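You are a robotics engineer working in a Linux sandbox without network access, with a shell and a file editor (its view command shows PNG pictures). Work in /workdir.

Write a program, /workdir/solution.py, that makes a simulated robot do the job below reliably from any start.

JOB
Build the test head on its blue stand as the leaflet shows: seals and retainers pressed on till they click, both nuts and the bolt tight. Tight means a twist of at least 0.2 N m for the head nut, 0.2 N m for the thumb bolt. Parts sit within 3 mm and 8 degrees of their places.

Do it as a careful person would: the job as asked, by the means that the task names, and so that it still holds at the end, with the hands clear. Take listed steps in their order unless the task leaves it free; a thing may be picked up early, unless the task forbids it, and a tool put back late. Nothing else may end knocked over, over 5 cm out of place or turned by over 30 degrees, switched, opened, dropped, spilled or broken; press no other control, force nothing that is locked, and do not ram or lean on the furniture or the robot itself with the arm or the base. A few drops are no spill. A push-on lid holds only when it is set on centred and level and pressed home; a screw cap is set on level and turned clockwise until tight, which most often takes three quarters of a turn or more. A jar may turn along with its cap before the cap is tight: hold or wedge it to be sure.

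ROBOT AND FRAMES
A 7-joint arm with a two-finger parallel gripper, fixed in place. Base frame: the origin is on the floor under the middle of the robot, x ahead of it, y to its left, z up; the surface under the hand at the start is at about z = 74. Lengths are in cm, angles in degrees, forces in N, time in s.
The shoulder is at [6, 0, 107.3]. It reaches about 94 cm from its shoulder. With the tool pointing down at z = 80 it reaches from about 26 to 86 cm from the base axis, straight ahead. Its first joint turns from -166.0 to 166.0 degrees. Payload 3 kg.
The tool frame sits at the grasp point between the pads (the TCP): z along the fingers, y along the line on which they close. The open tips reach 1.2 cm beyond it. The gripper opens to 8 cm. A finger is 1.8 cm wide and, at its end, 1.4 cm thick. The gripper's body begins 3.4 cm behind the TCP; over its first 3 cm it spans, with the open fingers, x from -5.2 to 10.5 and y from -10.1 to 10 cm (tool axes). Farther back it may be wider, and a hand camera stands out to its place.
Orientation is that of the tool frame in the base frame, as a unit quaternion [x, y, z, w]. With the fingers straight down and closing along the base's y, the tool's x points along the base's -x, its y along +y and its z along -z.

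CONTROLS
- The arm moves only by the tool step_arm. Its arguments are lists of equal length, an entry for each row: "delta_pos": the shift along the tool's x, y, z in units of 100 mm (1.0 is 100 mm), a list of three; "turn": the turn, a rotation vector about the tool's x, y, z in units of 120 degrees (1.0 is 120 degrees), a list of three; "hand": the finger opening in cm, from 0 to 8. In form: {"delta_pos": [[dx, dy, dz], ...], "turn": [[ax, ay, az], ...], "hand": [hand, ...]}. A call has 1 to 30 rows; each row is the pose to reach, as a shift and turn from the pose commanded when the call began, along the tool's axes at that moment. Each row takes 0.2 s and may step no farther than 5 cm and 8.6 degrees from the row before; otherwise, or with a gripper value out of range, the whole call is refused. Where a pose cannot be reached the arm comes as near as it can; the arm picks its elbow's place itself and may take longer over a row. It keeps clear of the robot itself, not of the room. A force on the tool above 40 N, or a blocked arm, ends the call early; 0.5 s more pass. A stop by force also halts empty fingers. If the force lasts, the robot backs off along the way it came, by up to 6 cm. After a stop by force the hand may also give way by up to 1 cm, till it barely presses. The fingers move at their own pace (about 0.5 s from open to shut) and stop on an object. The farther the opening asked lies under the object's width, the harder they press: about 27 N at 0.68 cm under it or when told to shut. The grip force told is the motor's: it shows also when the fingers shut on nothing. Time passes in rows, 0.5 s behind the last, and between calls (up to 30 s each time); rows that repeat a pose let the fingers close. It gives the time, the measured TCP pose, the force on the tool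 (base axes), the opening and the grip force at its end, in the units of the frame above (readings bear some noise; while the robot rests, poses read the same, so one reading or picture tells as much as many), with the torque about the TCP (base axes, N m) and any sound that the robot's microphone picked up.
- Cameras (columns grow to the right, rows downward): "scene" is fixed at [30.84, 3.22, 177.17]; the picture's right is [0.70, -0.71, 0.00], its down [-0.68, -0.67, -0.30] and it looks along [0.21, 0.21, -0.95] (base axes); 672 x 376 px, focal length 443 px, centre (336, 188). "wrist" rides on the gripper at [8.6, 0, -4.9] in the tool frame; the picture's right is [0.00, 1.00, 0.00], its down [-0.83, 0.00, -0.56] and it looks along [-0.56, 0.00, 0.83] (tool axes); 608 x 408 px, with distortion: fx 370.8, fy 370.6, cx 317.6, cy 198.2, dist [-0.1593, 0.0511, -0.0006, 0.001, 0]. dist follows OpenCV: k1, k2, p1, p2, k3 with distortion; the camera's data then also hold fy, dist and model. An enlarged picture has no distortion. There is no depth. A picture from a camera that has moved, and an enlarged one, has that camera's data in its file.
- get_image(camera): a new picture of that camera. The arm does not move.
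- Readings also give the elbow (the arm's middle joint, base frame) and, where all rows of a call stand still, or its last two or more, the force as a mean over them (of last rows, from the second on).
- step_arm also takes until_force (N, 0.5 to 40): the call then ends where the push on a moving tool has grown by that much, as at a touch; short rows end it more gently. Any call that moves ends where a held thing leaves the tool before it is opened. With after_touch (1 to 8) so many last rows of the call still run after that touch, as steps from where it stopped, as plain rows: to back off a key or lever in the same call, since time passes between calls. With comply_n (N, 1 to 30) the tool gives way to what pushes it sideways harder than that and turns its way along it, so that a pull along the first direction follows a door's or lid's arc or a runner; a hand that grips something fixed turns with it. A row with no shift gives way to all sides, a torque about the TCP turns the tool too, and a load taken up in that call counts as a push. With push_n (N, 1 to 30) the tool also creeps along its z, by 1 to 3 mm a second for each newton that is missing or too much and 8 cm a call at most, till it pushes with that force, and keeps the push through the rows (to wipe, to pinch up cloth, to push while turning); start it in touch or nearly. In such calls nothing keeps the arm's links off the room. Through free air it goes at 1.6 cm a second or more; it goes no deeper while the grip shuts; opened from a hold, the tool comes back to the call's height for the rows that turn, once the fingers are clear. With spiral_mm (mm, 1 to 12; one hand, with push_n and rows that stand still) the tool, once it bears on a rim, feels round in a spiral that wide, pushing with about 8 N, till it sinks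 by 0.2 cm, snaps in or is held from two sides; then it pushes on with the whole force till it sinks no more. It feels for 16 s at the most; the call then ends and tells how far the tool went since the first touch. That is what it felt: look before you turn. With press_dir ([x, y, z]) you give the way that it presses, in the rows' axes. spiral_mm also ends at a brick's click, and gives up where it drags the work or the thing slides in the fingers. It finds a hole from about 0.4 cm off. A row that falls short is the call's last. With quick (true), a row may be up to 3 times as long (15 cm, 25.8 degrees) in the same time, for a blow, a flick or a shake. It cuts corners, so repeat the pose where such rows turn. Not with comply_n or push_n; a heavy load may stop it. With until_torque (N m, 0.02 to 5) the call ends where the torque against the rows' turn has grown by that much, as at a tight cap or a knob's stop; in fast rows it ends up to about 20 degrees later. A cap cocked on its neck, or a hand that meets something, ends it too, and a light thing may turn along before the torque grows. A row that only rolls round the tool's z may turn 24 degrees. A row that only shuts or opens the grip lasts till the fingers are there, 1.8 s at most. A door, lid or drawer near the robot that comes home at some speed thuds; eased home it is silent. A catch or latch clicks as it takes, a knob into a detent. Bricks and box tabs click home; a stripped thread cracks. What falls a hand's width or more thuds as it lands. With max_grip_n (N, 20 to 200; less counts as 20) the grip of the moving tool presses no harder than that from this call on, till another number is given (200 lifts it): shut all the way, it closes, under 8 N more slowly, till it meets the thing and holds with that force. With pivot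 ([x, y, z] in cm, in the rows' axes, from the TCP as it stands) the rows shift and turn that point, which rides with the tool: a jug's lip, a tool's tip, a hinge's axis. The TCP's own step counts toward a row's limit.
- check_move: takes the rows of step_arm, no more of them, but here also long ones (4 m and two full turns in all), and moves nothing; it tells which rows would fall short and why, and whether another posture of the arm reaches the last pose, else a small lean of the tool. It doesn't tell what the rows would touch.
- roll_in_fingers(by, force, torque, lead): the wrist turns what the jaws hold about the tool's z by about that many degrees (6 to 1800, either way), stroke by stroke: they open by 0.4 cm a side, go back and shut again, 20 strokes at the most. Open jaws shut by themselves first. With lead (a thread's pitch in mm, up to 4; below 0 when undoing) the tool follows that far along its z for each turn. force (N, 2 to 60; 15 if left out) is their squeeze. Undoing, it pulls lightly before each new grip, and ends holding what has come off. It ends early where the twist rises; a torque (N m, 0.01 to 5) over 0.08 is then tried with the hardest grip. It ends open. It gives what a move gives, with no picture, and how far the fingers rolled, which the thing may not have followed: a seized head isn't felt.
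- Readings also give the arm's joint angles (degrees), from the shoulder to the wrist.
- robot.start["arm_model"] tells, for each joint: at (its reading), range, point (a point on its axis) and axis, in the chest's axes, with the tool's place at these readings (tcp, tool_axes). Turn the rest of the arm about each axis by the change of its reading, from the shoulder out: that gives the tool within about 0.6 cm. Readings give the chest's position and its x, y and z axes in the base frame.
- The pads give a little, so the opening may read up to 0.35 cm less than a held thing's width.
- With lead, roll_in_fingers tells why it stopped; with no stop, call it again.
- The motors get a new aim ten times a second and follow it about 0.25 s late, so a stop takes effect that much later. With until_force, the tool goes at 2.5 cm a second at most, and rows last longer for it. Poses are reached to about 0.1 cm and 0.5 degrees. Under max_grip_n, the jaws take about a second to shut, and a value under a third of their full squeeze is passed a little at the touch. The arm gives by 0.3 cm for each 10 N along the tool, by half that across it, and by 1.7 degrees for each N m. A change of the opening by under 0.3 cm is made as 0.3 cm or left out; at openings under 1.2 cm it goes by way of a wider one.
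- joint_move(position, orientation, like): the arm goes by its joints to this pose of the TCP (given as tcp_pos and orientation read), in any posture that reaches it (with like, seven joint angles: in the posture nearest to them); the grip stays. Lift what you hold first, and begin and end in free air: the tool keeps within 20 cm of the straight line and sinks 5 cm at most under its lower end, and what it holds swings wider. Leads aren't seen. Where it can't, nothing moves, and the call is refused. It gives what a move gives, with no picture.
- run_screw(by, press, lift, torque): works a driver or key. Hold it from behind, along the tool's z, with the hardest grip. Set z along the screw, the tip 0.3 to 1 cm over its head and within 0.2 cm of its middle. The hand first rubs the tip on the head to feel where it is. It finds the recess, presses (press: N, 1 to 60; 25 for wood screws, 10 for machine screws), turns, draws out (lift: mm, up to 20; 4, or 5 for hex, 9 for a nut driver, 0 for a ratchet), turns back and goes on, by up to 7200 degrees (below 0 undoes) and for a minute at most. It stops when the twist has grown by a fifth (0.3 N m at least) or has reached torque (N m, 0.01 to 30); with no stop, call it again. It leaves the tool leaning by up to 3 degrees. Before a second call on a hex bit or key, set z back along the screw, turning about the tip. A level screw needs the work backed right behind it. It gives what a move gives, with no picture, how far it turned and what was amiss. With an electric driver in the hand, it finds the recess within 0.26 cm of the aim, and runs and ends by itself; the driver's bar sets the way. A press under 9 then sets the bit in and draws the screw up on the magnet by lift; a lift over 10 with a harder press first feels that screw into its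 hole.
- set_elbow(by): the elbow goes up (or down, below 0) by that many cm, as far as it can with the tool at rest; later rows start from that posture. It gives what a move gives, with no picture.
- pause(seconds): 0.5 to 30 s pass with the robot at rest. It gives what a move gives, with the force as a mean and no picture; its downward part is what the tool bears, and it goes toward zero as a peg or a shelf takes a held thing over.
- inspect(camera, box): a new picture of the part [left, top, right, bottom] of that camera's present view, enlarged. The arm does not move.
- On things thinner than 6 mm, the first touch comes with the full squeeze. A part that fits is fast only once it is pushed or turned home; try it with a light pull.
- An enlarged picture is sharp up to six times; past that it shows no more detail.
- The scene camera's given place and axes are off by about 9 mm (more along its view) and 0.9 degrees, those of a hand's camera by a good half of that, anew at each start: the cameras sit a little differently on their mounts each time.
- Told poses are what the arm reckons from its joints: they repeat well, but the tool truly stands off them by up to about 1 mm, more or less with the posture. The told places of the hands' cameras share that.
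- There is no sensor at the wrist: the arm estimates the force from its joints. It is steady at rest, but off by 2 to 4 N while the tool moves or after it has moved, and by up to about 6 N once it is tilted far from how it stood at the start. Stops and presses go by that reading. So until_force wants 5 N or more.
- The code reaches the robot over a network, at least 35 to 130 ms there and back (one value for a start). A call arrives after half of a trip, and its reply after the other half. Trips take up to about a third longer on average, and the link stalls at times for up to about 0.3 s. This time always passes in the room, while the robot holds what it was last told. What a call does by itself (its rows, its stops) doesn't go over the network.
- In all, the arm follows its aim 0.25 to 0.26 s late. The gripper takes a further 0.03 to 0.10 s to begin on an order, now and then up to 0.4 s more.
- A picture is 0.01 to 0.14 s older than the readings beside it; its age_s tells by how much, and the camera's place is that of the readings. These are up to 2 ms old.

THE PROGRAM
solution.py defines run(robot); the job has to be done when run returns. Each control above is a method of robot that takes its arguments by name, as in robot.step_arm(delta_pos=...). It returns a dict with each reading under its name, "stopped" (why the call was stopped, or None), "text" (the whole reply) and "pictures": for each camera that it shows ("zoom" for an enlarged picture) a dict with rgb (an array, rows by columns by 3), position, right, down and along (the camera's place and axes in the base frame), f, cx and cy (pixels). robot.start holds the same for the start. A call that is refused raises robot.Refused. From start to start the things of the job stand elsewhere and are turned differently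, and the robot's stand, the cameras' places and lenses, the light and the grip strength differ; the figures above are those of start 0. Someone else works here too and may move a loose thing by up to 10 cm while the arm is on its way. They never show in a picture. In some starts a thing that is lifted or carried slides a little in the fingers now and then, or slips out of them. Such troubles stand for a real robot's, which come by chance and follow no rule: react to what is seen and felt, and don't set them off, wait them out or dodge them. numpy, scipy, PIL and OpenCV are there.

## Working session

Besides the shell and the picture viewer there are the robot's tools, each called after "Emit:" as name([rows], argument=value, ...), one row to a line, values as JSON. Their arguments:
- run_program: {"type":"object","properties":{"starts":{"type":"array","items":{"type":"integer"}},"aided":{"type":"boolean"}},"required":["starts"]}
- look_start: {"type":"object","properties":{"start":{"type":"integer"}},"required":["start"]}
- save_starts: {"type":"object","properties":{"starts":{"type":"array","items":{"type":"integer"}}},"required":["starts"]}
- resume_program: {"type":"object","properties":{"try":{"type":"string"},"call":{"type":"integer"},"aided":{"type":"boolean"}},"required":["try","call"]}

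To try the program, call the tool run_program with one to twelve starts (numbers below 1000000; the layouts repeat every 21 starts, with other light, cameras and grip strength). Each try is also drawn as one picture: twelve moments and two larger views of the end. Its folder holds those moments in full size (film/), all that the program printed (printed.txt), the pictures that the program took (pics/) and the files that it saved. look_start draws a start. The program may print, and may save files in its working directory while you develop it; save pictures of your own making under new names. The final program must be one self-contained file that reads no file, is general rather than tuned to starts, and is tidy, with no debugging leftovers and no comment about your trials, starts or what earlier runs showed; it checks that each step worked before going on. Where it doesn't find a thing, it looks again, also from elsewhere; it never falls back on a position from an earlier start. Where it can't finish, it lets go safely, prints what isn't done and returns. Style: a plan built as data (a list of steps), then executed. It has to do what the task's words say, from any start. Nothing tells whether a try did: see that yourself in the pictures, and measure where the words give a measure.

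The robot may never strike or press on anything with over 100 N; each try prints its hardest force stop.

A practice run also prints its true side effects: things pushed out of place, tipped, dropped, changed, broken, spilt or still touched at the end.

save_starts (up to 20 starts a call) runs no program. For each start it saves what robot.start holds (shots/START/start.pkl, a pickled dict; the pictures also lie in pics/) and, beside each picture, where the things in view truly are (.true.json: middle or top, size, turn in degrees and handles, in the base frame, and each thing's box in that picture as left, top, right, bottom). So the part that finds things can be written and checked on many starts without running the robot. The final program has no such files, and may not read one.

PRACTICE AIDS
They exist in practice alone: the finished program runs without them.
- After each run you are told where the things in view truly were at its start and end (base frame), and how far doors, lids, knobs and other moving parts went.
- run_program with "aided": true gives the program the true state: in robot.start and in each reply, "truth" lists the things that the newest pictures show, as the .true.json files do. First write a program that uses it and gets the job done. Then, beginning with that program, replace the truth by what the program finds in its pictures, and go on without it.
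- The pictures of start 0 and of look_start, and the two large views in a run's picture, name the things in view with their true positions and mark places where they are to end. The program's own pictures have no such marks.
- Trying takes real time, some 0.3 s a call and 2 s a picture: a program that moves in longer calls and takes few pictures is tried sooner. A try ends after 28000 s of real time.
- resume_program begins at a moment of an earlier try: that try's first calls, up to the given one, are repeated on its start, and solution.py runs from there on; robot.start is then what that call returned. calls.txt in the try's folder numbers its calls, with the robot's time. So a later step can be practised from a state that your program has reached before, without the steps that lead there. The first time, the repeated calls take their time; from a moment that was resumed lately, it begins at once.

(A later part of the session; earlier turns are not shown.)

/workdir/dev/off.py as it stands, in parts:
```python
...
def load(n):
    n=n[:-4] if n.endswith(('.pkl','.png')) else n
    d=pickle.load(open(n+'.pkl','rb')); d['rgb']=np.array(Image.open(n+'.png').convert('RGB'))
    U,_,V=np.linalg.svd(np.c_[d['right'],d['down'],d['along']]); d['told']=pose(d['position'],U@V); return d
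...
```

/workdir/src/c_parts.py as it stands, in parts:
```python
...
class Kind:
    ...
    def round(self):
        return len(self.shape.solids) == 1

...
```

```bash
cd /workdir; cat src/h_sight.py
```

```text
# ---------------------------------------------------------------- finding and measuring things

SURVEY = ((30, -6), (38, 14), (2, 12), (-30, 10), (-30, -8), (0, -8))       # in the stand's axes
FARTHER = ((16, 2), (-16, 2), (55, -5), (-50, 0), (55, 22), (-40, 25), (25, 28), (15, -18), (-15, -18))


def standing(at, yaw):
    return pose((at[0], at[1], BENCH), spin(Z * yaw))


def on_bench():
    """The hold of a thing that stands level: it may only slide and turn."""
    return stiffness((3, 3, 0.02), (0.1, 0.1, 10))


def find_blue(view, shape, areas, yaws):
    """The best fit of a blue fixture among the blue patches of a picture."""
    best = Fit(np.eye(4))
    for level in (0.15, 0.4, 0.65):
        blue = (view.tone[..., 2] - view.tone[..., 0] > level).astype(np.uint8)
        for contour in cv2.findContours(blue, cv2.RETR_EXTERNAL, cv2.CHAIN_APPROX_SIMPLE)[0]:
            middle, sides, turn = cv2.minAreaRect(view.on_level(contour[:, 0], BENCH + 1)[:, :2].astype(np.float32))
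            if areas[0] < sides[0] * sides[1] < areas[1] and norm(middle) < 110:
                guesses = [standing(middle, yaw) for yaw in yaws(middle, turn + 90 * (sides[0] < sides[1]))]
                for found in view.seek(shape, guesses, 4, 0.35, level=True)[:1]:
                    fit = view.fit(shape, found.pose, stiffness((3, 3, 0.5), (0.5, 0.5, 10)), reach=0.6)
                    middle_seen = view.holds(view.project(fit.pose[:3, 3]), 40)
                    best = fit if middle_seen and fit.score > best.score else best
    return best


class Sight:
    """Finds the fixtures and the parts, and keeps the scene up to date."""

    def __init__(self, arm, scene, mover):
        self.arm, self.scene, self.mover, self.eye = arm, scene, mover, Eye(arm, scene)
        self.blanks = []        # places that looked like a part from afar, but not from near
        self.hint = None        # where a part went missing

    # viewpoints

    def look_from(self, camera, yaw, tilt):
        self.mover.go(pose(camera, upright(yaw, tilt) @ MOUNT[:3, :3]) @ inv(MOUNT))
        return self.eye.view()

    def look_down(self, point, distance=38, turn=0):
        """A whole picture from above the point, or as nearly above it as the arm reaches; or None."""
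        obstacles = Obstacles(self.scene)
        tools = [self.eye.aim(point, heading(point) + turn, tilt, distance, 0.12) for tilt in range(26, -30, -9)]
        for tool, room in zip(tools, self.arm.chain.solve(tools)[1]):
            if room > 3 and obstacles.clearance(BODY + fingers(OPEN), tool) > 2:
                self.mover.go(tool, opening=OPEN)
                return self.eye.view()
        return None

    def face(self, part, distance):
        """Brings the camera to where it sees a part slantwise and unhidden, from a new side; tells if it could."""
        arm, middle = self.arm, part.middle
        ways = [(heading(middle) + turn, tilt) for turn in range(-180, 180, 30) for tilt in (0, 14, -14)]
        tools = [self.eye.aim(middle, yaw, tilt, distance, 0.12) for yaw, tilt in ways]
        joints, room = arm.chain.solve(tools)
        obstacles, points = Obstacles(self.scene), part.skin[::len(part.skin) // 30 + 1]
        ranked = []
        for i in np.flatnonzero(room > 3):
            eye = (tools[i] @ MOUNT)[:3, 3]
            hidden = self.scene.screen(eye, middle, part.kind.size / 2, part).hides(points, eye, 0.3).mean()
            again = sum(angle(eye - middle, other - middle) < 35 for other in part.eyes[-3:])
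            ranked.append((4 * hidden + 3 * again + abs(ways[i][1]) / 30 + abs(joints[i, 6]) / 200
                           + abs(joints[i, 6] - arm.joints[6]) / 400, i))
        for _, i in sorted(ranked):
            if obstacles.clearance(BODY + fingers(OPEN), tools[i]) > 1.5:
                self.mover.go(tools[i], opening=OPEN)
                part.eyes.append((tools[i] @ MOUNT)[:3, 3])
                return True
        return False

    def close_view(self, points, margin, *skipped):
        """An enlarged picture of what lies within margin of the points; the skipped things hide nothing."""
        middle = (points.min(0) + points.max(0)) / 2
        view = self.eye.view(around(points, margin)).coarse(middle)
        radius = norm(points - middle, axis=1).max() + margin
        view.screen = view.hand + self.scene.screen(view.eye, middle, radius, *skipped)
        return view

    # the fixtures

    def find_stand(self):
        def facing_robot(middle, yaw):
            return [yaw + 180 * (abs(wrap(yaw + 90 - heading(middle))) > 90) + more for more in range(-9, 10, 3)]

        first = heading(self.arm.tool[:3, 3])
        for more in (0, -35, 35, -70, 70, -105, 105, -140, 140):
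            yaw = np.clip(wrap(first + more), -150, 150)
            view = self.look_from(spin(Z * yaw) @ (50, 0, BENCH + 52), yaw, 18)
            fit = find_blue(view, STAND, (150, 380), facing_robot)
            if fit.score > 0.55:
                return self.scene.add(STANDS, standing(fit.pose[:3, 3], heading(fit.pose[:3, 0])), loose=False)
        raise Trouble('the stand is not to be seen')

    def find_leaflet(self, view):
        guesses = [self.scene.stand.pose @ pose(Y * 22, spin(Z * yaw)) for yaw in np.arange(-24, 25, 1.5)]
        rough = [found for x in (-10, 0, 10) for found in
                 view.seek(LEAFLET, [shifted(guess, guess[:3, 0] * x) for guess in guesses], 9, 0.6, level=True)[:2]]
        fits = [view.fit(LEAFLET, view.seek(LEAFLET, [found.pose], 3, 0.3, level=True)[0].pose, on_bench(), reach=1)
                for found in rough]
        return max(fits, key=lambda fit: fit.score).pose

    def find_board(self):
        def any_side(_, yaw):
            return [yaw + side + more for side in (0, 90, 180, 270) for more in (-3, 0, 3)]

        scene = self.scene
        for place in ((28, 0, 0), (-28, 0, 0), (45, 5, 0), (0, 0, 0), (35, 18, 0), (-45, 5, 0)):
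            view = self.look_down(apply(scene.stand.pose, place), 44)
            if view:
                fit = find_blue(view, BOARD, (400, 900), any_side)
                fit = view.fit(BOARD, standing(fit.pose[:3, 3], heading(fit.pose[:3, 0])), on_bench(), reach=0.6)
                trace('board', '%.2f' % fit.score, fit.pose[:3, 3], heading(fit.pose[:3, 0]))
                if fit.score > 0.45:
                    scene.remove(scene.board)
                    scene.board = scene.add(BOARDS, standing(fit.pose[:3, 3], heading(fit.pose[:3, 0])), loose=False)
                    scene.hues[1:] = [np.median(view.hues(1)[view.silhouette(scene.board.shape)], 0)]
                    return
        raise Trouble('the kitting board is not to be seen')

    def set_up(self):
        """Finds the stand, the leaflet and the board, and how the camera sits."""
        scene, eye = self.scene, self.eye
        scene.things = []
        stand = scene.stand = self.find_stand()
        yaw = heading(stand.pose[:3, 1])
        wide = self.look_from(apply(stand.pose, (0, -6, 52)), yaw, 0)
        scene.leaflet = scene.add(LEAFLETS, self.find_leaflet(wide), loose=False)
        views = []
        for turn, tilt, distance in ((0, 22, 27), (-85, 0, 27), (0, -8, 30), (85, 0, 27), (160, 0, 27), (90, 25, 26)):
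            self.mover.go(eye.aim(apply(stand.pose, Z * 3), yaw + turn, tilt, distance, 0.1))
            views.append(eye.view(stand.skin))
        eye.calibrate(views, stand)
        scene.leaflet.pose = self.find_leaflet(eye.place(wide))
        hues, covered = wide.hues(2), grown(wide.silhouette(stand.shape + scene.leaflet.shape + wide.hand), 8)
        near = (norm(wide.ground(BENCH) - stand.pose[:3, 3], axis=2) < 20) & ~covered & (hues.sum(2) > -0.1)
        scene.hues = [np.median(hues[near], 0)]
        self.find_board()
        scene.footings = [point for thing in scene.things for point in thing.skin[::5] if point[2] < BENCH + 1]

    # loose parts

    def tell(self, point, kinds, *skipped):
        """What part, of one of these kinds, is seen at the point; or None."""
        found, views = [], {}
        for kind in kinds:
            if sum(thing.kind is kind for thing in self.scene.assembly()) == kind.count:
                continue
            margin = 2.6 if kind.size < 4 else 10.5
            if margin not in views:
                views[margin] = self.close_view(point[None], margin, *skipped)
            fit = identify(self.scene, views[margin], kind, point)
            found.append(Thing(kind, fit.pose, score=fit.score))
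            if fit.score > 0.7:
                break
        if found: trace('   tell', point[:2], *['%s %.2f/%.0f' % (p.kind.name.split()[-1], p.score, p.lean) for p in found])
        return max([part for part in found if part.score > part.kind.least], key=lambda part: part.merit, default=None)

    def bench_in(self, view, seen, covered):
        """Which pixels of a whole picture look at the bench, or at things on it; notes where it is bare."""
        scene, ground = self.scene, view.ground(BENCH)
        known = cv2.erode(scene.solid() | scene.bare, disc(2))
        known = known[scene.cells(ground.reshape(-1, 3))].reshape(covered.shape) > 0
        steps = norm(cv2.morphologyEx(cv2.GaussianBlur(view.tone, (0, 0), 1.2), cv2.MORPH_GRADIENT, disc(2)), axis=2)
        count, labels = cv2.connectedComponents((~grown(~seen['bench'] | covered | (steps > 0.13), 2)).astype(np.uint8))
        bench = (np.bincount(labels[known & (labels > 0)], minlength=count) > 200)[labels]
        near = (norm(ground[..., :2], axis=2) < 105) & (norm(ground - view.eye, axis=2) < 70)
        scene.bare[scene.cells(ground[bench & near])] = True
        inside = np.zeros(covered.shape, np.uint8)
        if (bench | known).any():
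            cv2.fillConvexPoly(inside, cv2.convexHull(cv2.findNonZero((bench | known).astype(np.uint8))), 1)
        return near & grown(inside, 2)

    def scan(self, view):
        """Drops the parts that a whole picture shows to be gone, and adds those that are new."""
        scene, middle = self.scene, view.on_level(view.centre, BENCH)
        seen, edge = layers(scene, view, middle), 0.35 / view.pixel_size(middle)
        masks = {thing: view.silhouette(BOARD_PEGS.at(thing.pose) if thing is scene.board else thing.shape)
                 for thing in scene.things}
        hand = view.silhouette(view.hand)
        for part in scene.loose():
            own = masks[part] & ~np.any([mask for thing, mask in masks.items() if thing is not part] + [hand], axis=0)
            if (view.holds(view.project(part.skin)).all() and own.sum() > 0.7 * masks[part].sum()
                    and seen['part'][own].mean() < 0.15):
                self.miss(part)
        covered = grown(hand, 3 * edge) | grown(masks[scene.leaflet], 2.5 * edge)
        inside = self.bench_in(view, seen, covered | masks[scene.stand]) & ~covered
        for colour, area, kinds in SEARCHES:
            unknown = inside & seen[colour]
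            for thing in scene.things:
                if colour == 'grey' or not thing.kind.decks or thing is scene.board:
                    unknown &= ~grown(masks[thing], edge)
            for point in patches(view, unknown, area)[:8]:
                point, pixel = scene.meeting(view.eye, point), view.project(point).round().astype(int)
                if not unknown[pixel[1], pixel[0]] and any(masks[p][pixel[1], pixel[0]] for p in scene.loose()):
                    continue
                if any(tried is kinds and norm(point - blank) < 1 for blank, tried in self.blanks):
                    continue
                part = self.tell(point, kinds)
                if part and self.admit(part):
                    masks[part] = view.silhouette(part.shape)
                    unknown &= ~grown(masks[part], edge)
                else:
                    self.blanks.append((point, kinds))

    def admit(self, part):
        """Takes a newly seen part into the scene, in the stead of what was thought to be there."""
        scene, kind = self.scene, part.kind
        if any(thing.kind is kind and norm(thing.middle - part.middle) < 1.5 for thing in scene.assembly()):
            return False
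        for other in scene.loose():
            if norm(other.middle - part.middle) < (max(1, 0.6 * kind.size) if other.kind is kind else 1):
                scene.remove(other)
        scene.things.append(part)
        spare = max(0, sum(thing.kind is kind for thing in scene.things) - kind.count)
        for other in sorted(scene.loose(kind), key=lambda other: other.score)[:spare]:
            if other.merit < 0.5:
                scene.remove(other)
        if part.merit > 0.6:
            scene.footings.append(part.middle)
        return part in scene.things

    def miss(self, part):
        trace('missed', part.kind.name, part.middle)
        self.scene.remove(part)
        self.hint = part.middle

    def survey(self):
        for x, y in SURVEY:
            view = self.look_down(apply(self.scene.stand.pose, (x, y, 0)))
            if view:
                self.scan(view)

    def search(self, kind):
        """Looks about, wider and wider and from several sides, till a promising part of this kind is known."""
        scene = self.scene
        places = [apply(scene.stand.pose, (x, y, 0)) for x, y in SURVEY + FARTHER]
        views = [(place, 38, 0) for place in places] + [(place, 30, turn) for turn in (80, -80) for place in places[:8]]
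        if self.hint is not None:
            hint = np.r_[self.hint[:2], BENCH]
            views[:len(SURVEY)] = sorted(views[:len(SURVEY)], key=lambda view: norm(view[0] - hint))
            views = [(hint, 36, 0), (hint, 30, 100), (hint, 30, -100)] + views
        for count, (place, distance, turn) in enumerate(views):
            if any(part.failures < 4 for part in scene.loose(kind)):
                return
            if count % 5 == 0:
                self.blanks = []
            view = self.look_down(place, distance, turn)
            if view:
                self.scan(view)
        if not scene.loose(kind):
            raise Trouble(f'no {kind.name} is to be seen')
        for part in scene.loose(kind):
            part.failures = 0

    def measure(self, part, least):
        """Looks at a resting part from where the hand is and puts its pose right; drops it if it is gone."""
        scene, kind = self.scene, part.kind
        view = self.close_view(part.skin, 1.2, part)
        fit = fit_resting(scene, view, kind, [part.pose], 0.9)
        if fit.score < (0.75 if kind.size < 4 else 0.4):
            other = identify(scene, view, kind, apply(part.pose, kind.thickest))
            near = norm(apply(other.pose, kind.middle) - part.middle) < kind.size
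            fit = other if near and other.score > fit.score + 0.02 else fit
        trace('measure', kind.name, '%.2f' % fit.score, fit.pose[:3, 3] - part.pose[:3, 3], 'lean %.0f' % angle(fit.pose[:3, 2], Z), check(kind, fit.pose))
        if fit.score < least:
            self.miss(part)
        else:
            part.pose, part.score = fit.pose, fit.score
        return fit.score >= least

    def follow_board(self, view):
        """Puts the board's place right, if this picture shows that it has been pushed."""
        board = self.scene.board
        if view.holds(view.project(board.skin)).mean() > 0.5:
            starts = (board.pose, view.seek(BOARD, [board.pose], 3, 0.15, level=True)[0].pose)
            kept, moved = (view.fit(BOARD, start, stiffness(more, more), reach=0.3) for start, more in zip(starts, (0.002, 1)))
            trace('   board %.2f %.2f' % (kept.score, moved.score), offset(moved.pose, board.pose)[:3])
            if moved.score > max(0.45, kept.score + 0.15):
                board.pose = standing(moved.pose[:3, 3], heading(moved.pose[:3, 0]))

    def examine(self, part):
        """Looks at a loose part and at what is round it; tells whether it is there, and of the kind thought."""
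        if not self.face(part, 27):
            self.miss(part)
            return False
        view = self.eye.view()
        self.follow_board(view)
        if self.measure(part, part.kind.least - 0.03) and part.score < 0.55:
            rivals = next(kinds for _, _, kinds in SEARCHES if part.kind in kinds)
            other = self.tell(apply(part.pose, part.kind.thickest), [k for k in rivals if k is not part.kind], part)
            if other and other.merit > part.merit + 0.03:
                self.miss(part)
                self.admit(other)
        self.scan(view)
        return part in self.scene.things

    # parts in the fingers and on the stand

    def drift(self, view, near, *skipped):
        """The small move that takes the assembly from its known place to where this picture shows it."""
        things = [thing for thing in self.scene.assembly() if thing.kind is not SPRINGS and thing not in skipped]
        shape = sum((thing.shape for thing in things), Shape()).at(pose(-near))
        hiding = self.scene.screen(view.eye, near, 8, *things)
        fit = replace(view, screen=view.screen + hiding).fit(shape, pose(near), stiffness((0.1, 0.1, 0.05), 0.08))
        trace('   drift %.2f' % fit.score, fit.pose[:3, 3] - near)
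        return fit.pose @ pose(-near)

    def measure_held(self, part, view):
        """Puts right how the part sits in the fingers; its pose is in tool axes."""
        expected = view.tool @ part.pose
        view, shape = looks(self.scene, view, part.kind, expected[:3, 3])
        shape, axes = shape.at(inv(part.pose)), view.tool[:3, :3]
        hold = stiffness((0.15, 0.06, 0.15), (0.8, 3, 1), axes)
        depth = np.r_[unit(apply(expected, part.kind.middle) - view.eye), 0, 0, 0]
        guesses = [view.tool @ pose(rot=spin(Y * turn)) for turn in (0, -3, 3, -6, 6, -10, 10, -15, 15)]
        starts = [view.tool] + [found.pose for found in view.seek(shape, guesses, 0.8, 0.04)[:2]]
        fits = [view.fit(shape, start, hold + np.outer(depth, depth) / 0.02 ** 2, view.tool, reach=0.1) for start in starts]
        fit = max(fits, key=lambda fit: fit.score + 0.03 * (fit is fits[0]))
        slid = norm(fit.pose[:3, 3] - view.tool[:3, 3])
        if slid > (0.35 if part.kind is SPRINGS else 0.15):
            fit = view.fit(shape, fit.pose, hold, view.tool, reach=0.1)
        elif part.kind is SPRINGS and angle(fit.pose[:3, 2], axes[:, 2]) < 5:
            fit.pose = view.tool    # the ends of its coil are too uneven to tell so small a move
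        step = offset(inv(view.tool) @ fit.pose, np.eye(4))
        part.pose = inv(view.tool) @ fit.pose @ part.pose
        trace('   held', part.kind.name, *['%.2f' % f.score for f in fits], 'slid %.2f' % slid, step[:3], np.degrees(step[3:]), check(part.kind, view.tool @ part.pose))
        return fit.score

    def measure_bolt(self, bolt):
        """Puts right how the bolt sits in the fingers: its knob may have slid, and its tip swung about that."""
        def seen(height, around_it):
            frame = self.arm.tool @ bolt.pose @ pose(Z * height)
            view, shape = self.close_view(apply(frame, around_it), 1.6), BOLT.at(pose(-Z * height))
            view.screen = view.hand
            start = view.seek(shape, [frame], 1.1, 0.03)[0].pose
            fit = view.fit(shape, start, stiffness((0.1, 0.1, 0.003), 0.2, view.frame[:3, :3]), reach=0.06)
            trace('   bolt', '%.2f' % fit.score, apply(inv(view.tool), fit.pose[:3, 3]) - apply(bolt.pose, Z * height))
            return apply(inv(view.tool), fit.pose[:3, 3]), apply(inv(view.tool), view.eye), fit.score

        length = BOLTS.core
        knob, _, knob_score = seen(length, [-Z * 0.8, Z * 0.2])
        bolt.pose = shifted(bolt.pose, knob - apply(bolt.pose, Z * length))
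        tip, eye, tip_score = seen(0, [Z * 0, Z * 1])
        tips = tip + np.outer(np.arange(-3, 3, 0.01), unit(tip - eye))
        tip = tips[abs(norm(tips - knob, axis=1) - length).argmin()]
        turn = swing(bolt.pose[:3, 2], knob - tip)
        bolt.pose = pose(knob, turn) @ pose(-knob) @ bolt.pose
        trace('   swung', rotvec(turn), check(BOLTS, self.arm.tool @ bolt.pose))
        return min(knob_score, tip_score)

    def height(self, part, axis, above):
        """How high the foot is of a part that stands on this axis, by its portion above that height; or None."""
        shape = part.kind.shape
        view = self.close_view(apply(part.pose, shape.skin()[shape.skin()[:, 2] > above]), 0.6, part)
        guess = pose((*axis, part.pose[2, 3]), part.pose[:3, :3])
        found = view.seek(shape, [shifted(guess, -Z * drop) for drop in (0, 0.15, 0.3)], 0.15, 0.03)[0].pose
        fit = view.fit(shape, found, stiffness((0.005, 0.005, 0.3), 0.1), guess, reach=0.08)
        trace('   height %.2f' % fit.score)
        return fit.pose[2, 3] if fit.score > 0.4 else None

    def on_axis(self, kind, target, heights, *skipped):
        """The best fit of a part that sits over its place on the stand, at about one of these heights."""
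        skin = apply(target, kind.shape.skin())
        view = self.close_view(np.r_[skin + Z * min(heights), skin + Z * max(heights)], 1.5, *skipped)
        screen, view.screen = view.screen, view.hand + kind.shape.at(target)
        drift = self.drift(view, target[:3, 3], *skipped)
        view.screen, target = screen, drift @ target
        painted, shape = looks(self.scene, view, kind, target[:3, 3])
        guesses = [target @ pose(Z * height) for height in heights]
        fits = [painted.fit(shape, start, stiffness((0.05, 0.05, 0.4), (2, 2, 1)),
                            pose((*target[:2, 3], start[2, 3]), target[:3, :3]), reach=0.15)
                for start in guesses[:1] + [found.pose for found in painted.seek(shape, guesses, 0.3, 0.04)[:2]]]
        likes = [likeness(self.scene, view, kind, fit) for fit in fits]
        best = fits[np.argmax(likes)]
        best.score *= min(1, max(likes) / 0.3)
        trace('   on axis', kind.name, '%.2f %.2f' % (best.score, max(likes)), apply(inv(target), best.pose[:3, 3]), 'lean %.1f' % angle(best.pose[:3, 2], Z), check(kind, best.pose))
        return replace(best, pose=inv(drift) @ best.pose)
```

```bash
cd /workdir; cat src/i_grasps.py src/k_plan.py; cat dev/mk.sh dev/devlib.py dev/go.py dev/lg.sh
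```

```text
# ---------------------------------------------------------------- choosing grasps

TILTS = np.arange(-60, 61, 6)
HOVER = pose(-Z * 5)        # where the hand waits before a grasp, in the axes of the grasp


@dataclass(eq=False)
class Grasp:
    tool: np.ndarray
    grip: Grip
    opening: float
    tilt: float = None      # the tilt with which the part is set down again; None if it is to be built in


def corners(shape):
    points = np.concatenate(shape.pieces())
    return points[ConvexHull(points).vertices]


def lowest_points(gap):
    """The corners of the hand that may come near the floor, and how far each should keep from it."""
    body = corners(BODY)
    tips = np.concatenate(fingers(gap).pieces())
    tips, body = tips[tips[:, 2] > -1], body[body[:, 2] > -12]
    return np.r_[tips, body], np.r_[np.full(len(tips), 0.07), np.full(len(body), 0.3)]


def raised(scene, tools, gap):
    """The tool poses, lifted where the hand would touch the floor."""
    points, margins = lowest_points(gap)
    points = np.einsum('nij,kj->nki', tools[:, :3, :3], points) + tools[:, None, :3, 3]
    tools[:, 2, 3] += np.maximum(0, (scene.floor(points) + margins - points[..., 2]).max(1))
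    return tools


def pinches(scene, part, grip):
    """Tool poses that take a resting part by this grip with the fingers level, and a cost for each."""
    a, b = apply(part.pose, [grip.a, grip.b])
    if grip.across is not None:
        across = part.pose[:3, :3] @ grip.across
        yaws = heading(across) + np.array([90, 270]) if abs(across[2]) < 0.2 else []
    else:
        yaws = np.arange(0, 360, 15) if abs(part.pose[2, 2]) > 0.985 else heading(part.pose[:3, 2]) + np.array([0, 180])
    line, length = spread(a, b, norm(b - a) / 14 + 1e-9), max(norm(b - a), 0.5)
    places = [(point, side, depth) for point in spread(a, b, 1.1)
              for side in (0, -0.35, 0.35, -0.7, 0.7) for depth in (0.2, 0.55, 0.9)]
    points, sides, depths = (np.array(column) for column in zip(*places))
    tools, costs = [np.zeros((0, 4, 4))], [np.zeros(0)]
    for yaw in yaws:
        for tilt in TILTS:
            rot, way = upright(yaw, tilt), spin(Z * yaw)[:, 0]
            some = np.tile(pose(rot=rot), (len(places), 1, 1))
            low = min(rot[2] @ (x, 0, TIP) for x in (-0.9, 0.9))
            some[:, :3, 3] = points + np.outer(sides - 0.7 * rot[:, 2] @ way, way) - np.outer(low + depths, Z)
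            some = raised(scene, some, grip.width + 0.8)
            x, _, z = np.moveaxis((line - some[:, None, :3, 3]) @ rot, -1, 0)
            depth = np.minimum(np.minimum(0.9 - abs(x), TIP - z), z + 0.5)
            covered = np.clip(depth / 0.2, 0, 1).mean(1) * length / min(length, 1.4)
            cost = (3 * np.maximum(0, 1 - covered) + 0.4 * abs(sides) + 0.8 * np.maximum(0, 0.6 - depth.max(1))
                    + 0.05 * norm(points - part.middle, axis=1) + (tilt / 70) ** 2)
            keep = [i for i in np.argsort(cost)[:12] if covered[i] > 0.25]
            tools.append(some[keep])
            costs.append(cost[keep])
    return np.concatenate(tools), np.concatenate(costs)


def skewed(tools, by):
    """The tool poses with the hand leant toward the robot, out of the plane of the pads."""
    pads = tools[:, :3, 3] + 0.7 * tools[:, :3, 2]
    outward = tools[:, :3, 1] * np.sign((tools[:, :2, 1] * pads[:, :2]).sum(1))[:, None]
    turns = Rotation.from_rotvec(np.cross(outward, Z) * by, degrees=True).as_matrix()
    tools = tools.copy()
    tools[:, :3, :3] = turns @ tools[:, :3, :3]
    tools[:, :3, 3] = pads - 0.7 * tools[:, :3, 2]
    return tools


def squared(held, grip):
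    """A part's pose in tool axes once the pads have pressed it square and centred."""
    line = apply(held, spread(grip.a, grip.b, 0.2))
    at = line[norm(line - Z * 0.5, axis=1).argmin()]
    if grip.across is None:
        turn = swing(held[:3, 2], held[:3, 2] * (1, 0, 1))
    else:
        across = held[:3, :3] @ grip.across
        turn = swing(across, Y * np.sign(across[1]))
    return pose(at * (1, 0, 1), turn) @ pose(-at) @ held


def releases(part, tools, gap):
    """For each grasp, the best tilt at which to set the part down again, and the cost of how it then lies."""
    kind, held = part.kind, inv(tools) @ part.pose
    rises = np.array([upright(0, tilt)[2] for tilt in TILTS])
    points, margins = lowest_points(gap)
    ups = np.einsum('tj,njk->ntk', rises, held[:, :3, :3])
    lowest = held[:, :3, 3] @ rises.T + (ups @ corners(kind.shape).T).min(-1)
    drop = np.maximum(0, lowest - (rises @ points.T - margins).min(1))
    lean, tipping = np.degrees(np.arccos(np.clip(ups[..., 2], -1, 1))), kind.tipping(ups)
    lying = 7 + np.where(lean > 88, (lean - 88) / 7, (88 - lean) * kind.size / 60)
    costs = np.minimum(lying, 15 + (180 - lean) / 8)
    costs = np.where(tipping < 1, 1.5 * tipping, costs)
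    costs += drop * (1.5 + kind.size / 3) + 20 * (drop > 1.2) + (TILTS / 80) ** 2
    return TILTS[costs.argmin(1)], costs.min(1)


class Planner:
    """Chooses among tool poses, by reach and by clearance."""

    def __init__(self, arm, scene):
        self.arm, self.scene = arm, scene

    def strain(self, tools):
        """The cost of the arm's posture at each pose; infinite where it is out of reach."""
        joints, room = self.arm.chain.solve(tools)
        cost = abs(joints[:, 6]) / 200 + abs(joints[:, 6] - self.arm.joints[6]) / 300 + np.maximum(0, 15 - room) / 15
        return np.where(room >= 1, cost, np.inf)

    def best(self, tools, costs, hands, obstacles, way, leaving=None):
        """The best tool pose with room for one of the hands on the way (tool axes) to it, as
        (cost, index of the pose, index of the hand); leaving gives the room on the way out from a pose."""
        tools, best = np.asarray(tools), (np.inf, None, None)
        costs = np.broadcast_to(costs, len(tools))
        order = np.argsort(costs)
        for batch in np.array_split(order, len(order) // 150 + 1):
            if not len(batch) or costs[batch[0]] > best[0]:
                break
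            totals = costs[batch] + self.strain(tools[batch]) + 0.2 * self.strain(tools[batch] @ way)
            for total, i in sorted(zip(totals, batch)):
                for k, hand in enumerate(hands):
                    if total + 0.5 * k < best[0]:
                        free = obstacles.along(hand, [tools[i], tools[i] @ way], 0.05)
                        if leaving and free >= 0.05:
                            free = min(free, leaving(tools[i]))
                        if free >= 0.05:
                            best = min(best, (total + 0.5 * k + 4 * max(0, 0.45 - free), i, k))
        return best

    def grasp(self, part, grip, tools, costs, *skipped):
        openings, others = (grip.width + 1.0, grip.width + 0.5), Obstacles(self.scene, part, *skipped)
        *hands, shut = [BODY + fingers(gap) for gap in (*openings, grip.width - 0.15)]
        cost, i, k = self.best(tools, costs, hands, Obstacles(self.scene, *skipped, aim=part), HOVER,
                               lambda tool: others.along(shut, [tool, shifted(tool, Z * 3)], 0.05))
        return (cost, i, None) if i is None else (cost, i, Grasp(tools[i], grip, openings[k]))

    def building_grasp(self, part, *skipped):
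        """A grasp with which the part can be built in; or None."""
        kind, grip = part.kind, part.kind.grips[0]
        if part.lean < 10:
            at = apply(part.pose, Z * (kind.tips + TIP))
            yaws = np.arange(0, 360, 10) if kind.round else heading(part.pose[:3, 0]) + np.array([0, 180])
            sides = (0, -0.25, 0.25, -0.5, 0.5) if kind.round else (0,)
            lifts = (0, 0.2) if grip.b[2] > kind.tips + 0.45 else (0,)
            moves = [(side, 0, -lift) for side in sides for lift in lifts]
            tools = np.array([pose(at, upright(yaw)) @ pose(move) for move in moves for yaw in yaws])
            tools, costs = raised(self.scene, tools, grip.width + 1), np.repeat(np.abs(moves)[:, 0] * 2.0, len(yaws))
            costs += 8 * np.maximum(0, tools[:, 2, 3] - at[2] - 0.08)
            keep = tools[:, 2, 3] < at[2] + 0.35
        elif kind.slant:
            tools, costs = pinches(self.scene, part, grip)
            slants = np.degrees(np.arccos(np.clip(-tools[:, :3, 2] @ part.pose[:3, 2], -1, 1)))
            costs, keep = costs + slants / 25, slants < kind.slant
        else:
            return None
        return self.grasp(part, grip, tools[keep], costs[keep], *skipped)[2]

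    def moving_grasp(self, part, *skipped):
        """The grasp that best serves to stand the part up, or else to bring it to a better place; or None."""
        best = (25, None)
        for rank, grip in enumerate(part.kind.grips):
            tools, costs = pinches(self.scene, part, grip)
            if not len(tools):
                continue
            tilts, outcomes = releases(part, tools, grip.width + 1)
            for skew in (0, 7, 14) if norm(part.middle[:2]) > 78 else (0,):
                leaning = skewed(tools, skew)
                clear = raised(self.scene, leaning.copy(), grip.width + 0.8)
                lifts = clear[:, 2, 3] - leaning[:, 2, 3]
                totals = costs + outcomes + 0.5 * rank + skew / 4 + 6 * lifts
                keep = (totals < best[0]) & (lifts < 0.45)
                cost, i, grasp = self.grasp(part, grip, clear[keep], totals[keep], *skipped)
                if cost < best[0]:
                    best = cost, replace(grasp, tilt=tilts[keep][i])
        return best[1]

    def blocker(self, part):
        """A loose thing that can be moved and whose going lets the hand at the part; or None."""
        near = [other for other in self.scene.loose() if other is not part and norm(other.middle - part.middle) < 19]
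        near.sort(key=lambda other: norm(other.middle - part.middle) - other.kind.size / 2)
        for count in range(1, min(len(near), 5) + 1):
            if self.moving_grasp(part, *near[:count]) and self.moving_grasp(near[count - 1]):
                return near[count - 1]
        return None

    def setting_down(self, held, tilt, gap):
        """The tool pose at which the held part comes down on a free place, where it can be taken again."""
        def again(tool):
            frame = tool @ held.pose
            if held.kind.tipping(frame[2, :3]) < 1:
                return pose(tool[:3, 3], upright(heading(tool[:3, 1]) - 90))
            return pose(tool[:3, 3] + Z, upright(heading(frame[:3, 2]), 45))

        points, margins = lowest_points(gap)
        tools, costs = [], []
        for spot, cost in self.scene.spots(self.arm.tool[:3, 3], held.kind.size / 2):
            for yaw in heading(spot) + np.arange(0, 360, 30):
                tool = pose(rot=upright(yaw, tilt))
                frame = tool @ held.pose
                low = min(apply(frame, corners(held.kind.shape))[:, 2].min(), (points @ tool[2, :3] - margins).min())
                tools.append(shifted(tool, spot - (*apply(frame, held.kind.middle)[:2], low)))
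                costs.append(cost)
        hand, obstacles, i = BODY + fingers(gap), Obstacles(self.scene, floor=False), None
        if tools:
            costs = costs + np.minimum(5, self.strain([again(tool) for tool in tools]))
            i = self.best(tools, costs, [hand], obstacles, HOVER,
                          lambda tool: max(0.05, obstacles.clearance(hand, again(tool)) - 1))[1]
        if i is None:
            raise Trouble(f'there is no free place for the {held.kind.name}')
        return tools[i]


# ---------------------------------------------------------------- the plan

STROKE = 19                 # how far the fingers roll either way when they turn a nut
TIGHT = 0.3                 # the twist, in N m, that a nut or the bolt has to bear
ATTEMPTS = 7
SIDES = ('intake', 'exhaust')

VALVE_PLACES = [Place(kind.name, kind, STANDS, at + Z * (PLATE - POCKET), 0.4, apart=5, until=HEADS)
                for kind, at in zip((INTAKE, EXHAUST), STEMS)]
HEAD_PLACE = Place('cylinder head', HEADS, STANDS, Z * PLATE, 8.9, short=1.35)
NUT_PLACES = [Place(f'{side} nut', NUTS, STANDS, at + Z * (PLATE + 2), 1.9, 0.75, 0.75) for side, at in zip(SIDES, STUDS)]
CARRIER_PLACE = Place('rocker carrier', CARRIERS, HEADS, POST + Z * 3.6, 1.6, until=BOLTS)
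BOLT_PLACE = Place('thumb bolt', BOLTS, HEADS, POST + Z * 2.85, 8.3, 0.65, 0.65, apart=4)


def on_stems(kind, height, *more, **named):
    return [Place(f'{side} {kind.name}', kind, HEADS, at + Z * height, *more, **named) for side, at in zip(SIDES, STEMS)]


PLAN = [
    (Job.prepare, None),
    (Job.secure, None),
    *[(Job.put, place) for place in VALVE_PLACES],
    (Job.put, HEAD_PLACE),
    *[(action, place) for place in NUT_PLACES for action in (Job.put, Job.tighten)],
    (Job.align, HEAD_PLACE),
    *[(Job.put, place) for place in on_stems(SEATS, 3.6, 5.2, 0.7)],
    *[(action, place) for place in on_stems(SEALS, 4.35, 4.45, 0.1, 0.1) for action in (Job.put, Job.press)],
    *[(Job.put, place) for place in on_stems(SPRINGS, 3.955, 4.85, apart=4)],
    *[(action, place) for place in on_stems(RETAINERS, 6.87, 1.95, 0.12, 0.12) for action in (Job.put, Job.press)],
    *[(Job.put, place) for place in on_stems(CAPS, 8.1, 0.7, until=CARRIERS)],
    (Job.put, CARRIER_PLACE),
    (Job.put, BOLT_PLACE),
    (Job.tighten, BOLT_PLACE),
    (Job.withdraw, None),
]


def describe(step):
    action, place = step
    return f'{action.__name__} {place.name}' if place else action.__name__


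def execute(job):
    left, failures = PLAN[len(job.done):], Counter()
    while left and failures[left[0]] < ATTEMPTS:
        action, place = step = left[0]
        LOG['tag'] = describe(step).replace(' ', '_'); trace('=====', describe(step), failures[step])
        try:
            action(job, place)
            left = left[1:]
            job.done = PLAN[:PLAN.index(left[0])] if left else PLAN; checkpoint(job)
        except (Trouble, job.arm.robot.Refused) as trouble:
            print(f'{describe(step)}: {trouble}'); trace('TROUBLE', trouble)
            failures[step] += 1
            job.recover()
            empty = job.knocked_off(place)
            left = [other for other in PLAN if other in left or other[1] in empty]
    print('not done: ' + ', '.join(map(describe, left)) if left else 'done')


def run(robot):
    execute(Job(robot))
#!/bin/bash
# mk.sh [stop step] [resume state]
cd /workdir; R=None; [ -n "$2" ] && R="'$2'"; echo "STOP, RESUME = ${1:-99}, $R" > /tmp/opt.py; dev/build.sh dev/devlib.py /tmp/opt.py dev/go.py

import pickle, time, os, json
from PIL import Image
np.set_printoptions(precision=2, suppress=True, linewidth=200)
LOG = dict(n=0, tag='v', truth=None, calls=0, time=0, name='')
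def trace(*a):
    with open('log.txt', 'a') as f: print('[%d %.0f %s]' % (LOG['calls'], LOG['time'], LOG['name'][:3]), *a, file=f)
class Spy:
    """saves every picture with its camera data"""
    def __init__(s, robot, start=None): s._r = robot; s.start = {**(start or {}), **{k: v for k, v in robot.start.items() if not (start and k == 'pictures')}}; s.Refused = robot.Refused; s.last = s.start
    def __getattr__(s, name):
        f = getattr(s._r, name)
        def call(**kw):
            LOG['calls'] += 1
            r = f(**kw)
            if 'tcp_pos' in r:
                s.last = r; LOG['time'] = r['time']
                extra = {k: v for k, v in r.items() if v and k not in ('text', 'time', 'tcp_pos', 'orientation', 'wrist_force', 'moment', 'finger_gap', 'grasp_force', 'joint angles', 'elbow', 'chest position', 'chest axes', 'pictures', 'truth') and not k.startswith(('joints allow', 'stopped in', 'mean force', 'stops so'))}
                if 'stopped' in extra: extra['stopped'] = extra['stopped'].split(';')[0].replace('the force on the tool changed by as much as was asked', 'FORCE').replace('stopped in ', '')
                lines = [l for l in r['text'].split('\n') if l.split(':')[0] not in r]
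                if extra or lines: trace('   >>', name, extra, lines)
            if name == 'inspect':
                p = r['pictures']['zoom']; nm = '%03d_%s' % (LOG['n'], LOG['tag']); LOG['n'] += 1; LOG['truth'] = r.get('truth'); LOG.setdefault('all', []).extend(r.get('truth') or []); LOG['name'] = nm
                Image.fromarray(p['rgb']).save(nm + '.png', compress_level=1)
                d = {k: v for k, v in p.items() if k != 'rgb'}; d.update(truth=r.get('truth'), name=nm, gap=s.last['finger_gap'], box=kw['box'], q=s.last['joint angles'])
                if 'job' in LOG: d['state'] = state(LOG['job'])
                pickle.dump(d, open(nm + '.pkl', 'wb'))
            return r
        return call
def state(job):
    return dict(C=job.sight.eye.correction, hues=job.scene.hues, bare=np.packbits(job.scene.bare), foot=list(job.scene.footings), things=[(t.kind.name, t.pose, t.loose, t.score) for t in job.scene.things], calls=LOG['calls'], n=LOG['n'],
                held=(job.held.kind.name, job.held.pose) if job.held else None, opening=job.arm.opening, built={k.name: job.scene.things.index(t) for k, t in getattr(job, 'built', {}).items() if t in job.scene.things}, done=[0] * len(getattr(job, 'done', [])), tried={k.name: v for k, v in getattr(job, 'tried', {}).items()}, snaps=getattr(job.arm, 'snaps', 0))
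def restore(job, st):
    kinds = {k.name: k for k in globals().values() if isinstance(k, Kind)}
    sc = job.scene; sc.things[:] = [Thing(kinds[n], p, l, s) for n, p, l, s in st['things']]; sc.hues = st.get('hues'); job.sight.eye.correction = st['C']
    if 'bare' in st: sc.bare = np.unpackbits(st['bare']).reshape(sc.bare.shape) > 0; PL = {p.name: p for _, p in PLAN if p}; job.built = {PL[k]: sc.things[i] for k, i in st['built'].items()}; job.done = st['done']; job.tried = {PL[k]: v for k, v in st['tried'].items()}; job.arm.snaps = st['snaps']
    sc.footings = st.get('foot') or [p for t in sc.things if not t.loose for p in t.skin[::5] if p[2] < BENCH + 1]
    for t in sc.things:
        if t.kind.name in ('stand', 'leaflet', 'kitting board'): setattr(sc, t.kind.name.split()[-1], t)
    job.held = Thing(kinds[st['held'][0]], st['held'][1]) if st['held'] else None; job.arm.opening = st['opening']
def save(job, name):
    job.arm.rows([np.eye(4)])
    pickle.dump(dict(state(job), start={k: v for k, v in job.arm.robot.start.items()}), open(name + '.pk', 'wb')); trace('SAVED', name, 'call', LOG['calls']); print('saved', name, LOG['calls'])
def begin(robot, path=None):
    st = pickle.load(open('/workdir/runs/' + path, 'rb')) if path else None
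    job = Job(Spy(robot, st and st['start']))
    if st: restore(job, st); LOG['calls'] = st['calls']
    LOG['job'] = job
    return job
def truth_of(job, name):
    S = job.scene.stand.pose
    return [(np.round(apply(inv(S), t['centre']), 2).tolist(), t['tilt']) for t in LOG['truth'] or [] if name in t['name'] and 'centre' in t and norm(apply(inv(S), t['centre'])[:2]) < 9]
TRUE_NAMES={'bright intake valve':INTAKE,'black exhaust valve':EXHAUST,'cylinder head':HEADS,'head nut':NUTS,'spring seat':SEATS,'stem seal':SEALS,'valve spring':SPRINGS,'spring retainer':RETAINERS,'lash cap':CAPS,'rocker carrier':CARRIERS,'thumb bolt':BOLTS}
def check(kind, frame):
    ts = [t for t in LOG['truth'] or [] if TRUE_NAMES.get(t['name']) is kind and 'centre' in t]
    if not ts: return ''
    m = apply(frame, kind.middle); t = min(ts, key=lambda t: norm(m - t['centre']))
    return '| err %s t%s' % ((m - t['centre']).round(2), t['tilt'])
def checkpoint(job):
    job.arm.rows([np.eye(4)]); n = len(job.done)
    pickle.dump(dict(state(job), start=dict(job.arm.robot.start)), open('s%02d.pk' % n, 'wb')); trace('SAVED s%02d' % n, 'call', LOG['calls'])
    if n >= LOG.get('stop', 99): raise SystemExit
def run(robot):
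    job = begin(robot, RESUME); LOG['stop'] = STOP
    try: execute(job)
    except SystemExit: pass
    except Exception:
        import traceback; trace(traceback.format_exc()); print(traceback.format_exc()[-600:])
#!/bin/bash
# lg.sh run from to [width]
cd /workdir; R=$(ls -d runs/$1* | tail -1); sed -n "/${2:-.}/,/${3:-zzzz}/p" $R/log.txt | sed -E "s/the commanded pose[^'\"]*//g; s/, 'stopped in row[^}]*//; s/np.float64\(([^)]*)\)/\1/g; s/^\[([0-9]+) [0-9]+ ([0-9]*)\]/\1 \2/; s/  +/ /g; s/\[ /[/g; s/ \]/]/g; s/\b0\./\./g; s/ \[\]$//" | cut -c1-${4:-170}
```

```bash
cd /workdir; ls runs | tail -12; for s in 21 23 25 28 9; do echo "--- $s"; cat runs/039_start$s/printed.txt | grep -v saved | cut -c1-200 | head -24; done
```

```text
035_start9
036_start28
037_start28
038_start11
039_start11
039_start21
039_start23
039_start25
039_start26
039_start28
039_start37
039_start9
--- 21
put cylinder head: it slipped in the fingers
while recovering: it slipped in the fingers
tighten intake nut: the turning was stopped (stopped in row 18: the force on the tool passed its limit at 40 N (the readings are from after the stop); the commanded pose is now the measured one)
put exhaust valve spring: no valve spring could be taken
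put exhaust valve spring: no valve spring could be taken
put exhaust valve spring: no valve spring could be taken
put exhaust valve spring: no valve spring could be taken
put exhaust valve spring: no valve spring could be taken
put exhaust valve spring: no valve spring could be taken
put exhaust valve spring: no valve spring could be taken
not done: put exhaust valve spring, put intake spring retainer, press intake spring retainer, put exhaust spring retainer, press exhaust spring retainer, put intake lash cap, put exhaust lash cap, put
--- 23
secure: the thumb bolt is not where it was seen
secure: no thumb bolt is to be seen
tighten intake nut: the turning was stopped (stopped in row 3: the force on the tool passed its limit at 40 N (the readings are from after the stop); the commanded pose is now the measured one)
done
--- 25
tighten intake nut: the turning was stopped (stopped in row 8: the force on the tool passed its limit at 55 N (the readings are from after the stop); the commanded pose is now the measured one)
done
--- 28
tighten intake nut: the turning was stopped (stopped in row 17: the force on the tool passed its limit at 40 N (the readings are from after the stop); the commanded pose is now the measured one)
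done
--- 9
put intake spring retainer: it slipped in the fingers
put exhaust spring retainer: no spring retainer is to be seen
put exhaust spring retainer: no spring retainer is to be seen
put exhaust spring retainer: no spring retainer is to be seen
put exhaust spring retainer: no spring retainer is to be seen
put exhaust spring retainer: no spring retainer is to be seen
put exhaust spring retainer: no spring retainer is to be seen
put exhaust spring retainer: no spring retainer is to be seen
not done: put exhaust spring retainer, press exhaust spring retainer, put intake lash cap, put exhaust lash cap, put rocker carrier, put thumb bolt, tighten thumb bolt, withdraw
```

```bash
cd /workdir; dev/lg.sh 039_start25 "===== tighten intake nut 0" "===== put exhaust nut" 230 | head -50
```

```text
152 069 ===== tighten intake nut 0
154 070 drift .59 [.04 -.02 .01]
157 071 height .73
157 071 screw .753 [-.9 -.6 3.] | err [-.02 .05 -.02] t0
164 072 height .75
164 072 screw .571 [.2 .3 .] | err [-.02 .05 -.] t0
171 073 height .71
171 073 screw .351 [-1.9 .4 1.1] | err [-.02 .05 -.02] t0
178 074 height .62
178 074 screw .186 [-1.4 -.2 .4] | err [-.02 .05 .01] t0
183 075 height .75
183 075 screw .091 [-.8 1.9 -.2] | err [-.02 .05 .02] t0
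185 075 >> step_arm {'stopped': 'row 8: the force on the tool passed its limit at 55 N (the readings are from after the stop)'}
185 075 TROUBLE the turning was stopped (stopped in row 8: the force on the tool passed its limit at 55 N (the readings are from after the stop); 
189 076 drift .53 [-.02 -.01 .03]
189 076 on axis head nut .71 .72 [-.02 .05 .08] lean 1.0 | err [-.02 .09 .03] t0
189 076 ===== tighten intake nut 1
191 077 drift .50 [-.02 .03 -.03]
194 078 height .75
194 078 screw .059 [-.7 .1 .2] | err [-.01 .11 -.02] t0
198 079 height .74
198 079 screw -.006 [-.4 .6 -1.2] | err [-.01 .11 .03] t0
201 079 >> step_arm {'stopped': 'row 2: the torque grew by the amount asked'}
201 079 resists True 2.5 stopped in row 2: the torque grew by the amount asked; 
207 079 SAVED s07 call 207
207 079 ===== put exhaust nut 0
```

```bash
cd /workdir; cat dev/jobof.py; cat > /tmp/y.py <<'E'
import glob,pickle,numpy as np
for s in (9,11,21,23,25,26,28,37):
    for tag in ('tighten_intake_nut','tighten_exhaust_nut'):
        fs=sorted(glob.glob(f'runs/039_start{s}/*{tag}.pkl'))
        out=[]
        for f in fs[:2]:
            d=pickle.load(open(f,'rb')); st=d['state']
            S=[t for t in st['things'] if t[0]=='stand'][0][1]; H=[t for t in st['things'] if t[0]=='cylinder head'][0][1]
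            r=np.array(d['right']); out.append(round((np.degrees(np.arctan2(r[1],r[0])-np.arctan2(S[1,0],S[0,0]))+180)%360-180,1))
        print(s,tag,out,(np.linalg.inv(S)@H)[:2,3].round(2))
E
python3 /tmp/y.py
```

```text
exec(open('/workdir/dev/data.py').read())
def jobof(run,n):
    d=load(glob.glob(f'/workdir/runs/{run}/{n:03d}_*.png')[0]); st0=pickle.load(open(sorted(glob.glob(f'/workdir/runs/{run}/s*.pk'))[0],'rb'))
    class R: start=st0['start']; Refused=Exception
    job=Job(R); restore(job,d['state']); job.arm.joints=np.array(d['q']); job.arm.tool=d['told']@inv(MOUNT); job.arm.gap=d['gap']; return job,d
9 tighten_intake_nut [np.float64(-90.2), np.float64(-108.9)] [ 0.02 -0.01]
9 tighten_exhaust_nut [np.float64(-90.3), np.float64(-108.9)] [ 0.02 -0.01]
11 tighten_intake_nut [np.float64(-90.2), np.float64(-108.8)] [ 0.01 -0.04]
11 tighten_exhaust_nut [np.float64(89.9), np.float64(70.9)] [ 0.01 -0.04]
21 tighten_intake_nut [np.float64(90.1), np.float64(71.1)] [0.03 0.02]
21 tighten_exhaust_nut [np.float64(90.0), np.float64(71.0)] [0.03 0.02]
23 tighten_intake_nut [np.float64(90.3), np.float64(70.8)] [-0.04  0.03]
23 tighten_exhaust_nut [np.float64(89.9), np.float64(71.2)] [-0.04  0.03]
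25 tighten_intake_nut [np.float64(89.9), np.float64(70.7)] [-0.02 -0.01]
25 tighten_exhaust_nut [np.float64(90.0), np.float64(71.2)] [-0.02 -0.01]
26 tighten_intake_nut [np.float64(-90.4), np.float64(-108.7)] [-0.08  0.02]
26 tighten_exhaust_nut [np.float64(89.9), np.float64(71.2)] [-0.08  0.02]
28 tighten_intake_nut [np.float64(89.9), np.float64(71.0)] [0.03 0.01]
28 tighten_exhaust_nut [np.float64(89.7), np.float64(70.8)] [0.03 0.01]
37 tighten_intake_nut [np.float64(-89.8), np.float64(-109.1)] [-0.04  0.02]
37 tighten_exhaust_nut [np.float64(90.1), np.float64(71.0)] [-0.04  0.02]
```

```bash
cd /workdir; dev/lg.sh 039_start21 "===== put intake valve spring 0" "===== put exhaust valve spring 1" 200 | head -70; ls runs/039_start21 | grep -v -E "pkl|png" 
```

```text
414 136 ===== put intake valve spring 0
416 137 board .52 .72 [.05 .07 -.23]
417 138 measure valve spring .69 [. .05 -.02] lean 0 | err [-.04 -.08 .02] t0
419 139 measure valve spring .66 [.02 -.01 -.02] lean 0 | err [-.02 -.09 .] t0
421 139 at grasp [.03 -.01 -.02] [2.1 1.7 -.3] tilt 0 None
422 139 gripped valve spring 2.34 [2.2 1.9 -.1]
425 140 held valve spring .61 .62 .63 slid .02 [. . .] [. -. -.] | err [.03 -.14 .] t0
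425 140 drift .66 [.04 . -.]
427 140 down [-.08 .1 .01] [.6 -.8 5.2]
431 141 drift .63 [-.01 .01 .]
431 141 on axis valve spring .74 .69 [-.01 .13 -.08] lean 1.9 | err [-.03 -.08 -.13] t0
432 141 SAVED s17 call 432
432 141 ===== put exhaust valve spring 0
435 143 measure valve spring .65 [. -. -.01] lean 2 | err [-.04 -.14 .] t0
437 144 measure valve spring .13 [-.58 .37 .02] lean 0 | err [-.56 .22 .03] t0
437 144 missed valve spring [83.36 1.16 76.4]
440 146 tell [84.97 1.02] spring .66/1
443 148 measure valve spring .64 [.02 -. .] lean 2 | err [-.01 -.13 .01] t0
445 149 measure valve spring .13 [-.61 .39 .02] lean 0 | err [-.56 .26 .03] t0
445 149 missed valve spring [83.39 1.17 76.41]
448 151 tell [84.79 .68] spring .67/1
451 153 measure valve spring .64 [-.01 . .01] lean 2 | err [-.04 -.13 .01] t0
453 154 measure valve spring .16 [-.58 .74 .34] lean 12 | err [-.34 .35 .31] t0
453 154 missed valve spring [83.36 1.17 76.41]
456 156 tell [84.78 .65] spring .66/1
459 158 measure valve spring .63 [.03 .01 .] lean 2 | err [-.03 -.11 .01] t0
461 159 measure valve spring .17 [-.54 .69 .33] lean 11 | err [-.32 .34 .31] t0
461 159 missed valve spring [83.37 1.19 76.41]
464 161 tell [84.85 .81] spring .67/1
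467 163 measure valve spring .65 [.04 .01 .] lean 2 | err [-.01 -.11 .01] t0
469 164 measure valve spring .18 [-.47 .66 .29] lean 11 | err [-.23 .29 .26] t0
469 164 missed valve spring [83.39 1.19 76.41]
472 166 tell [84.79 .67] spring .67/1
475 168 measure valve spring .64 [-.01 -.02 .] lean 2 | err [-.04 -.14 .01] t0
477 169 measure valve spring .13 [-.56 .4 .] lean 0 | err [-.55 .26 .02] t0
477 169 missed valve spring [83.36 1.16 76.41]
480 171 tell [84.3 1.03] spring .66/1
483 173 measure valve spring .65 [.02 .01 .01] lean 2 | err [-.01 -.12 .02] t0
485 174 measure valve spring .21 [.94 -1.21 1.13] lean 72 | err [.05 -.14 .04] t0
485 174 missed valve spring [83.39 1.18 76.42]
488 176 tell [84.28 1.02] spring .65/1
491 178 measure valve spring .65 [.02 -.03 .01] lean 2 | err [-.03 -.13 .01] t0
493 179 measure valve spring .17 [-.56 .72 .32] lean 13 | err [-.3 .3 .29] t0
493 179 missed valve spring [83.37 1.17 76.41]
496 181 tell [84.95 1.08] spring .64/1
499 183 measure valve spring .65 [.01 -.02 -.] lean 2 | err [-.02 -.13 .01] t0
501 184 measure valve spring .17 [-1.09 1.48 1.06] lean 62 | err [-.21 .22 .23] t0
501 184 missed valve spring [83.38 1.17 76.41]
504 186 tell [84.85 .82] spring .66/1
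507 188 measure valve spring .65 [.03 .01 .] lean 2 | err [-.02 -.12 .01] t0
509 189 measure valve spring .16 [-.58 .74 .33] lean 12 | err [-.33 .37 .3] t0
509 189 missed valve spring [83.38 1.18 76.41]
509 189 TROUBLE no valve spring could be taken
511 189 ===== put exhaust valve spring 1
calls.txt
film
log.txt
pics
printed.txt
s01.pk
s02.pk
s03.pk
s04.pk
s05.pk
s06.pk
s07.pk
s08.pk
s09.pk
s10.pk
s11.pk
s12.pk
s13.pk
s14.pk
s15.pk
s16.pk
s17.pk
solution.py
```

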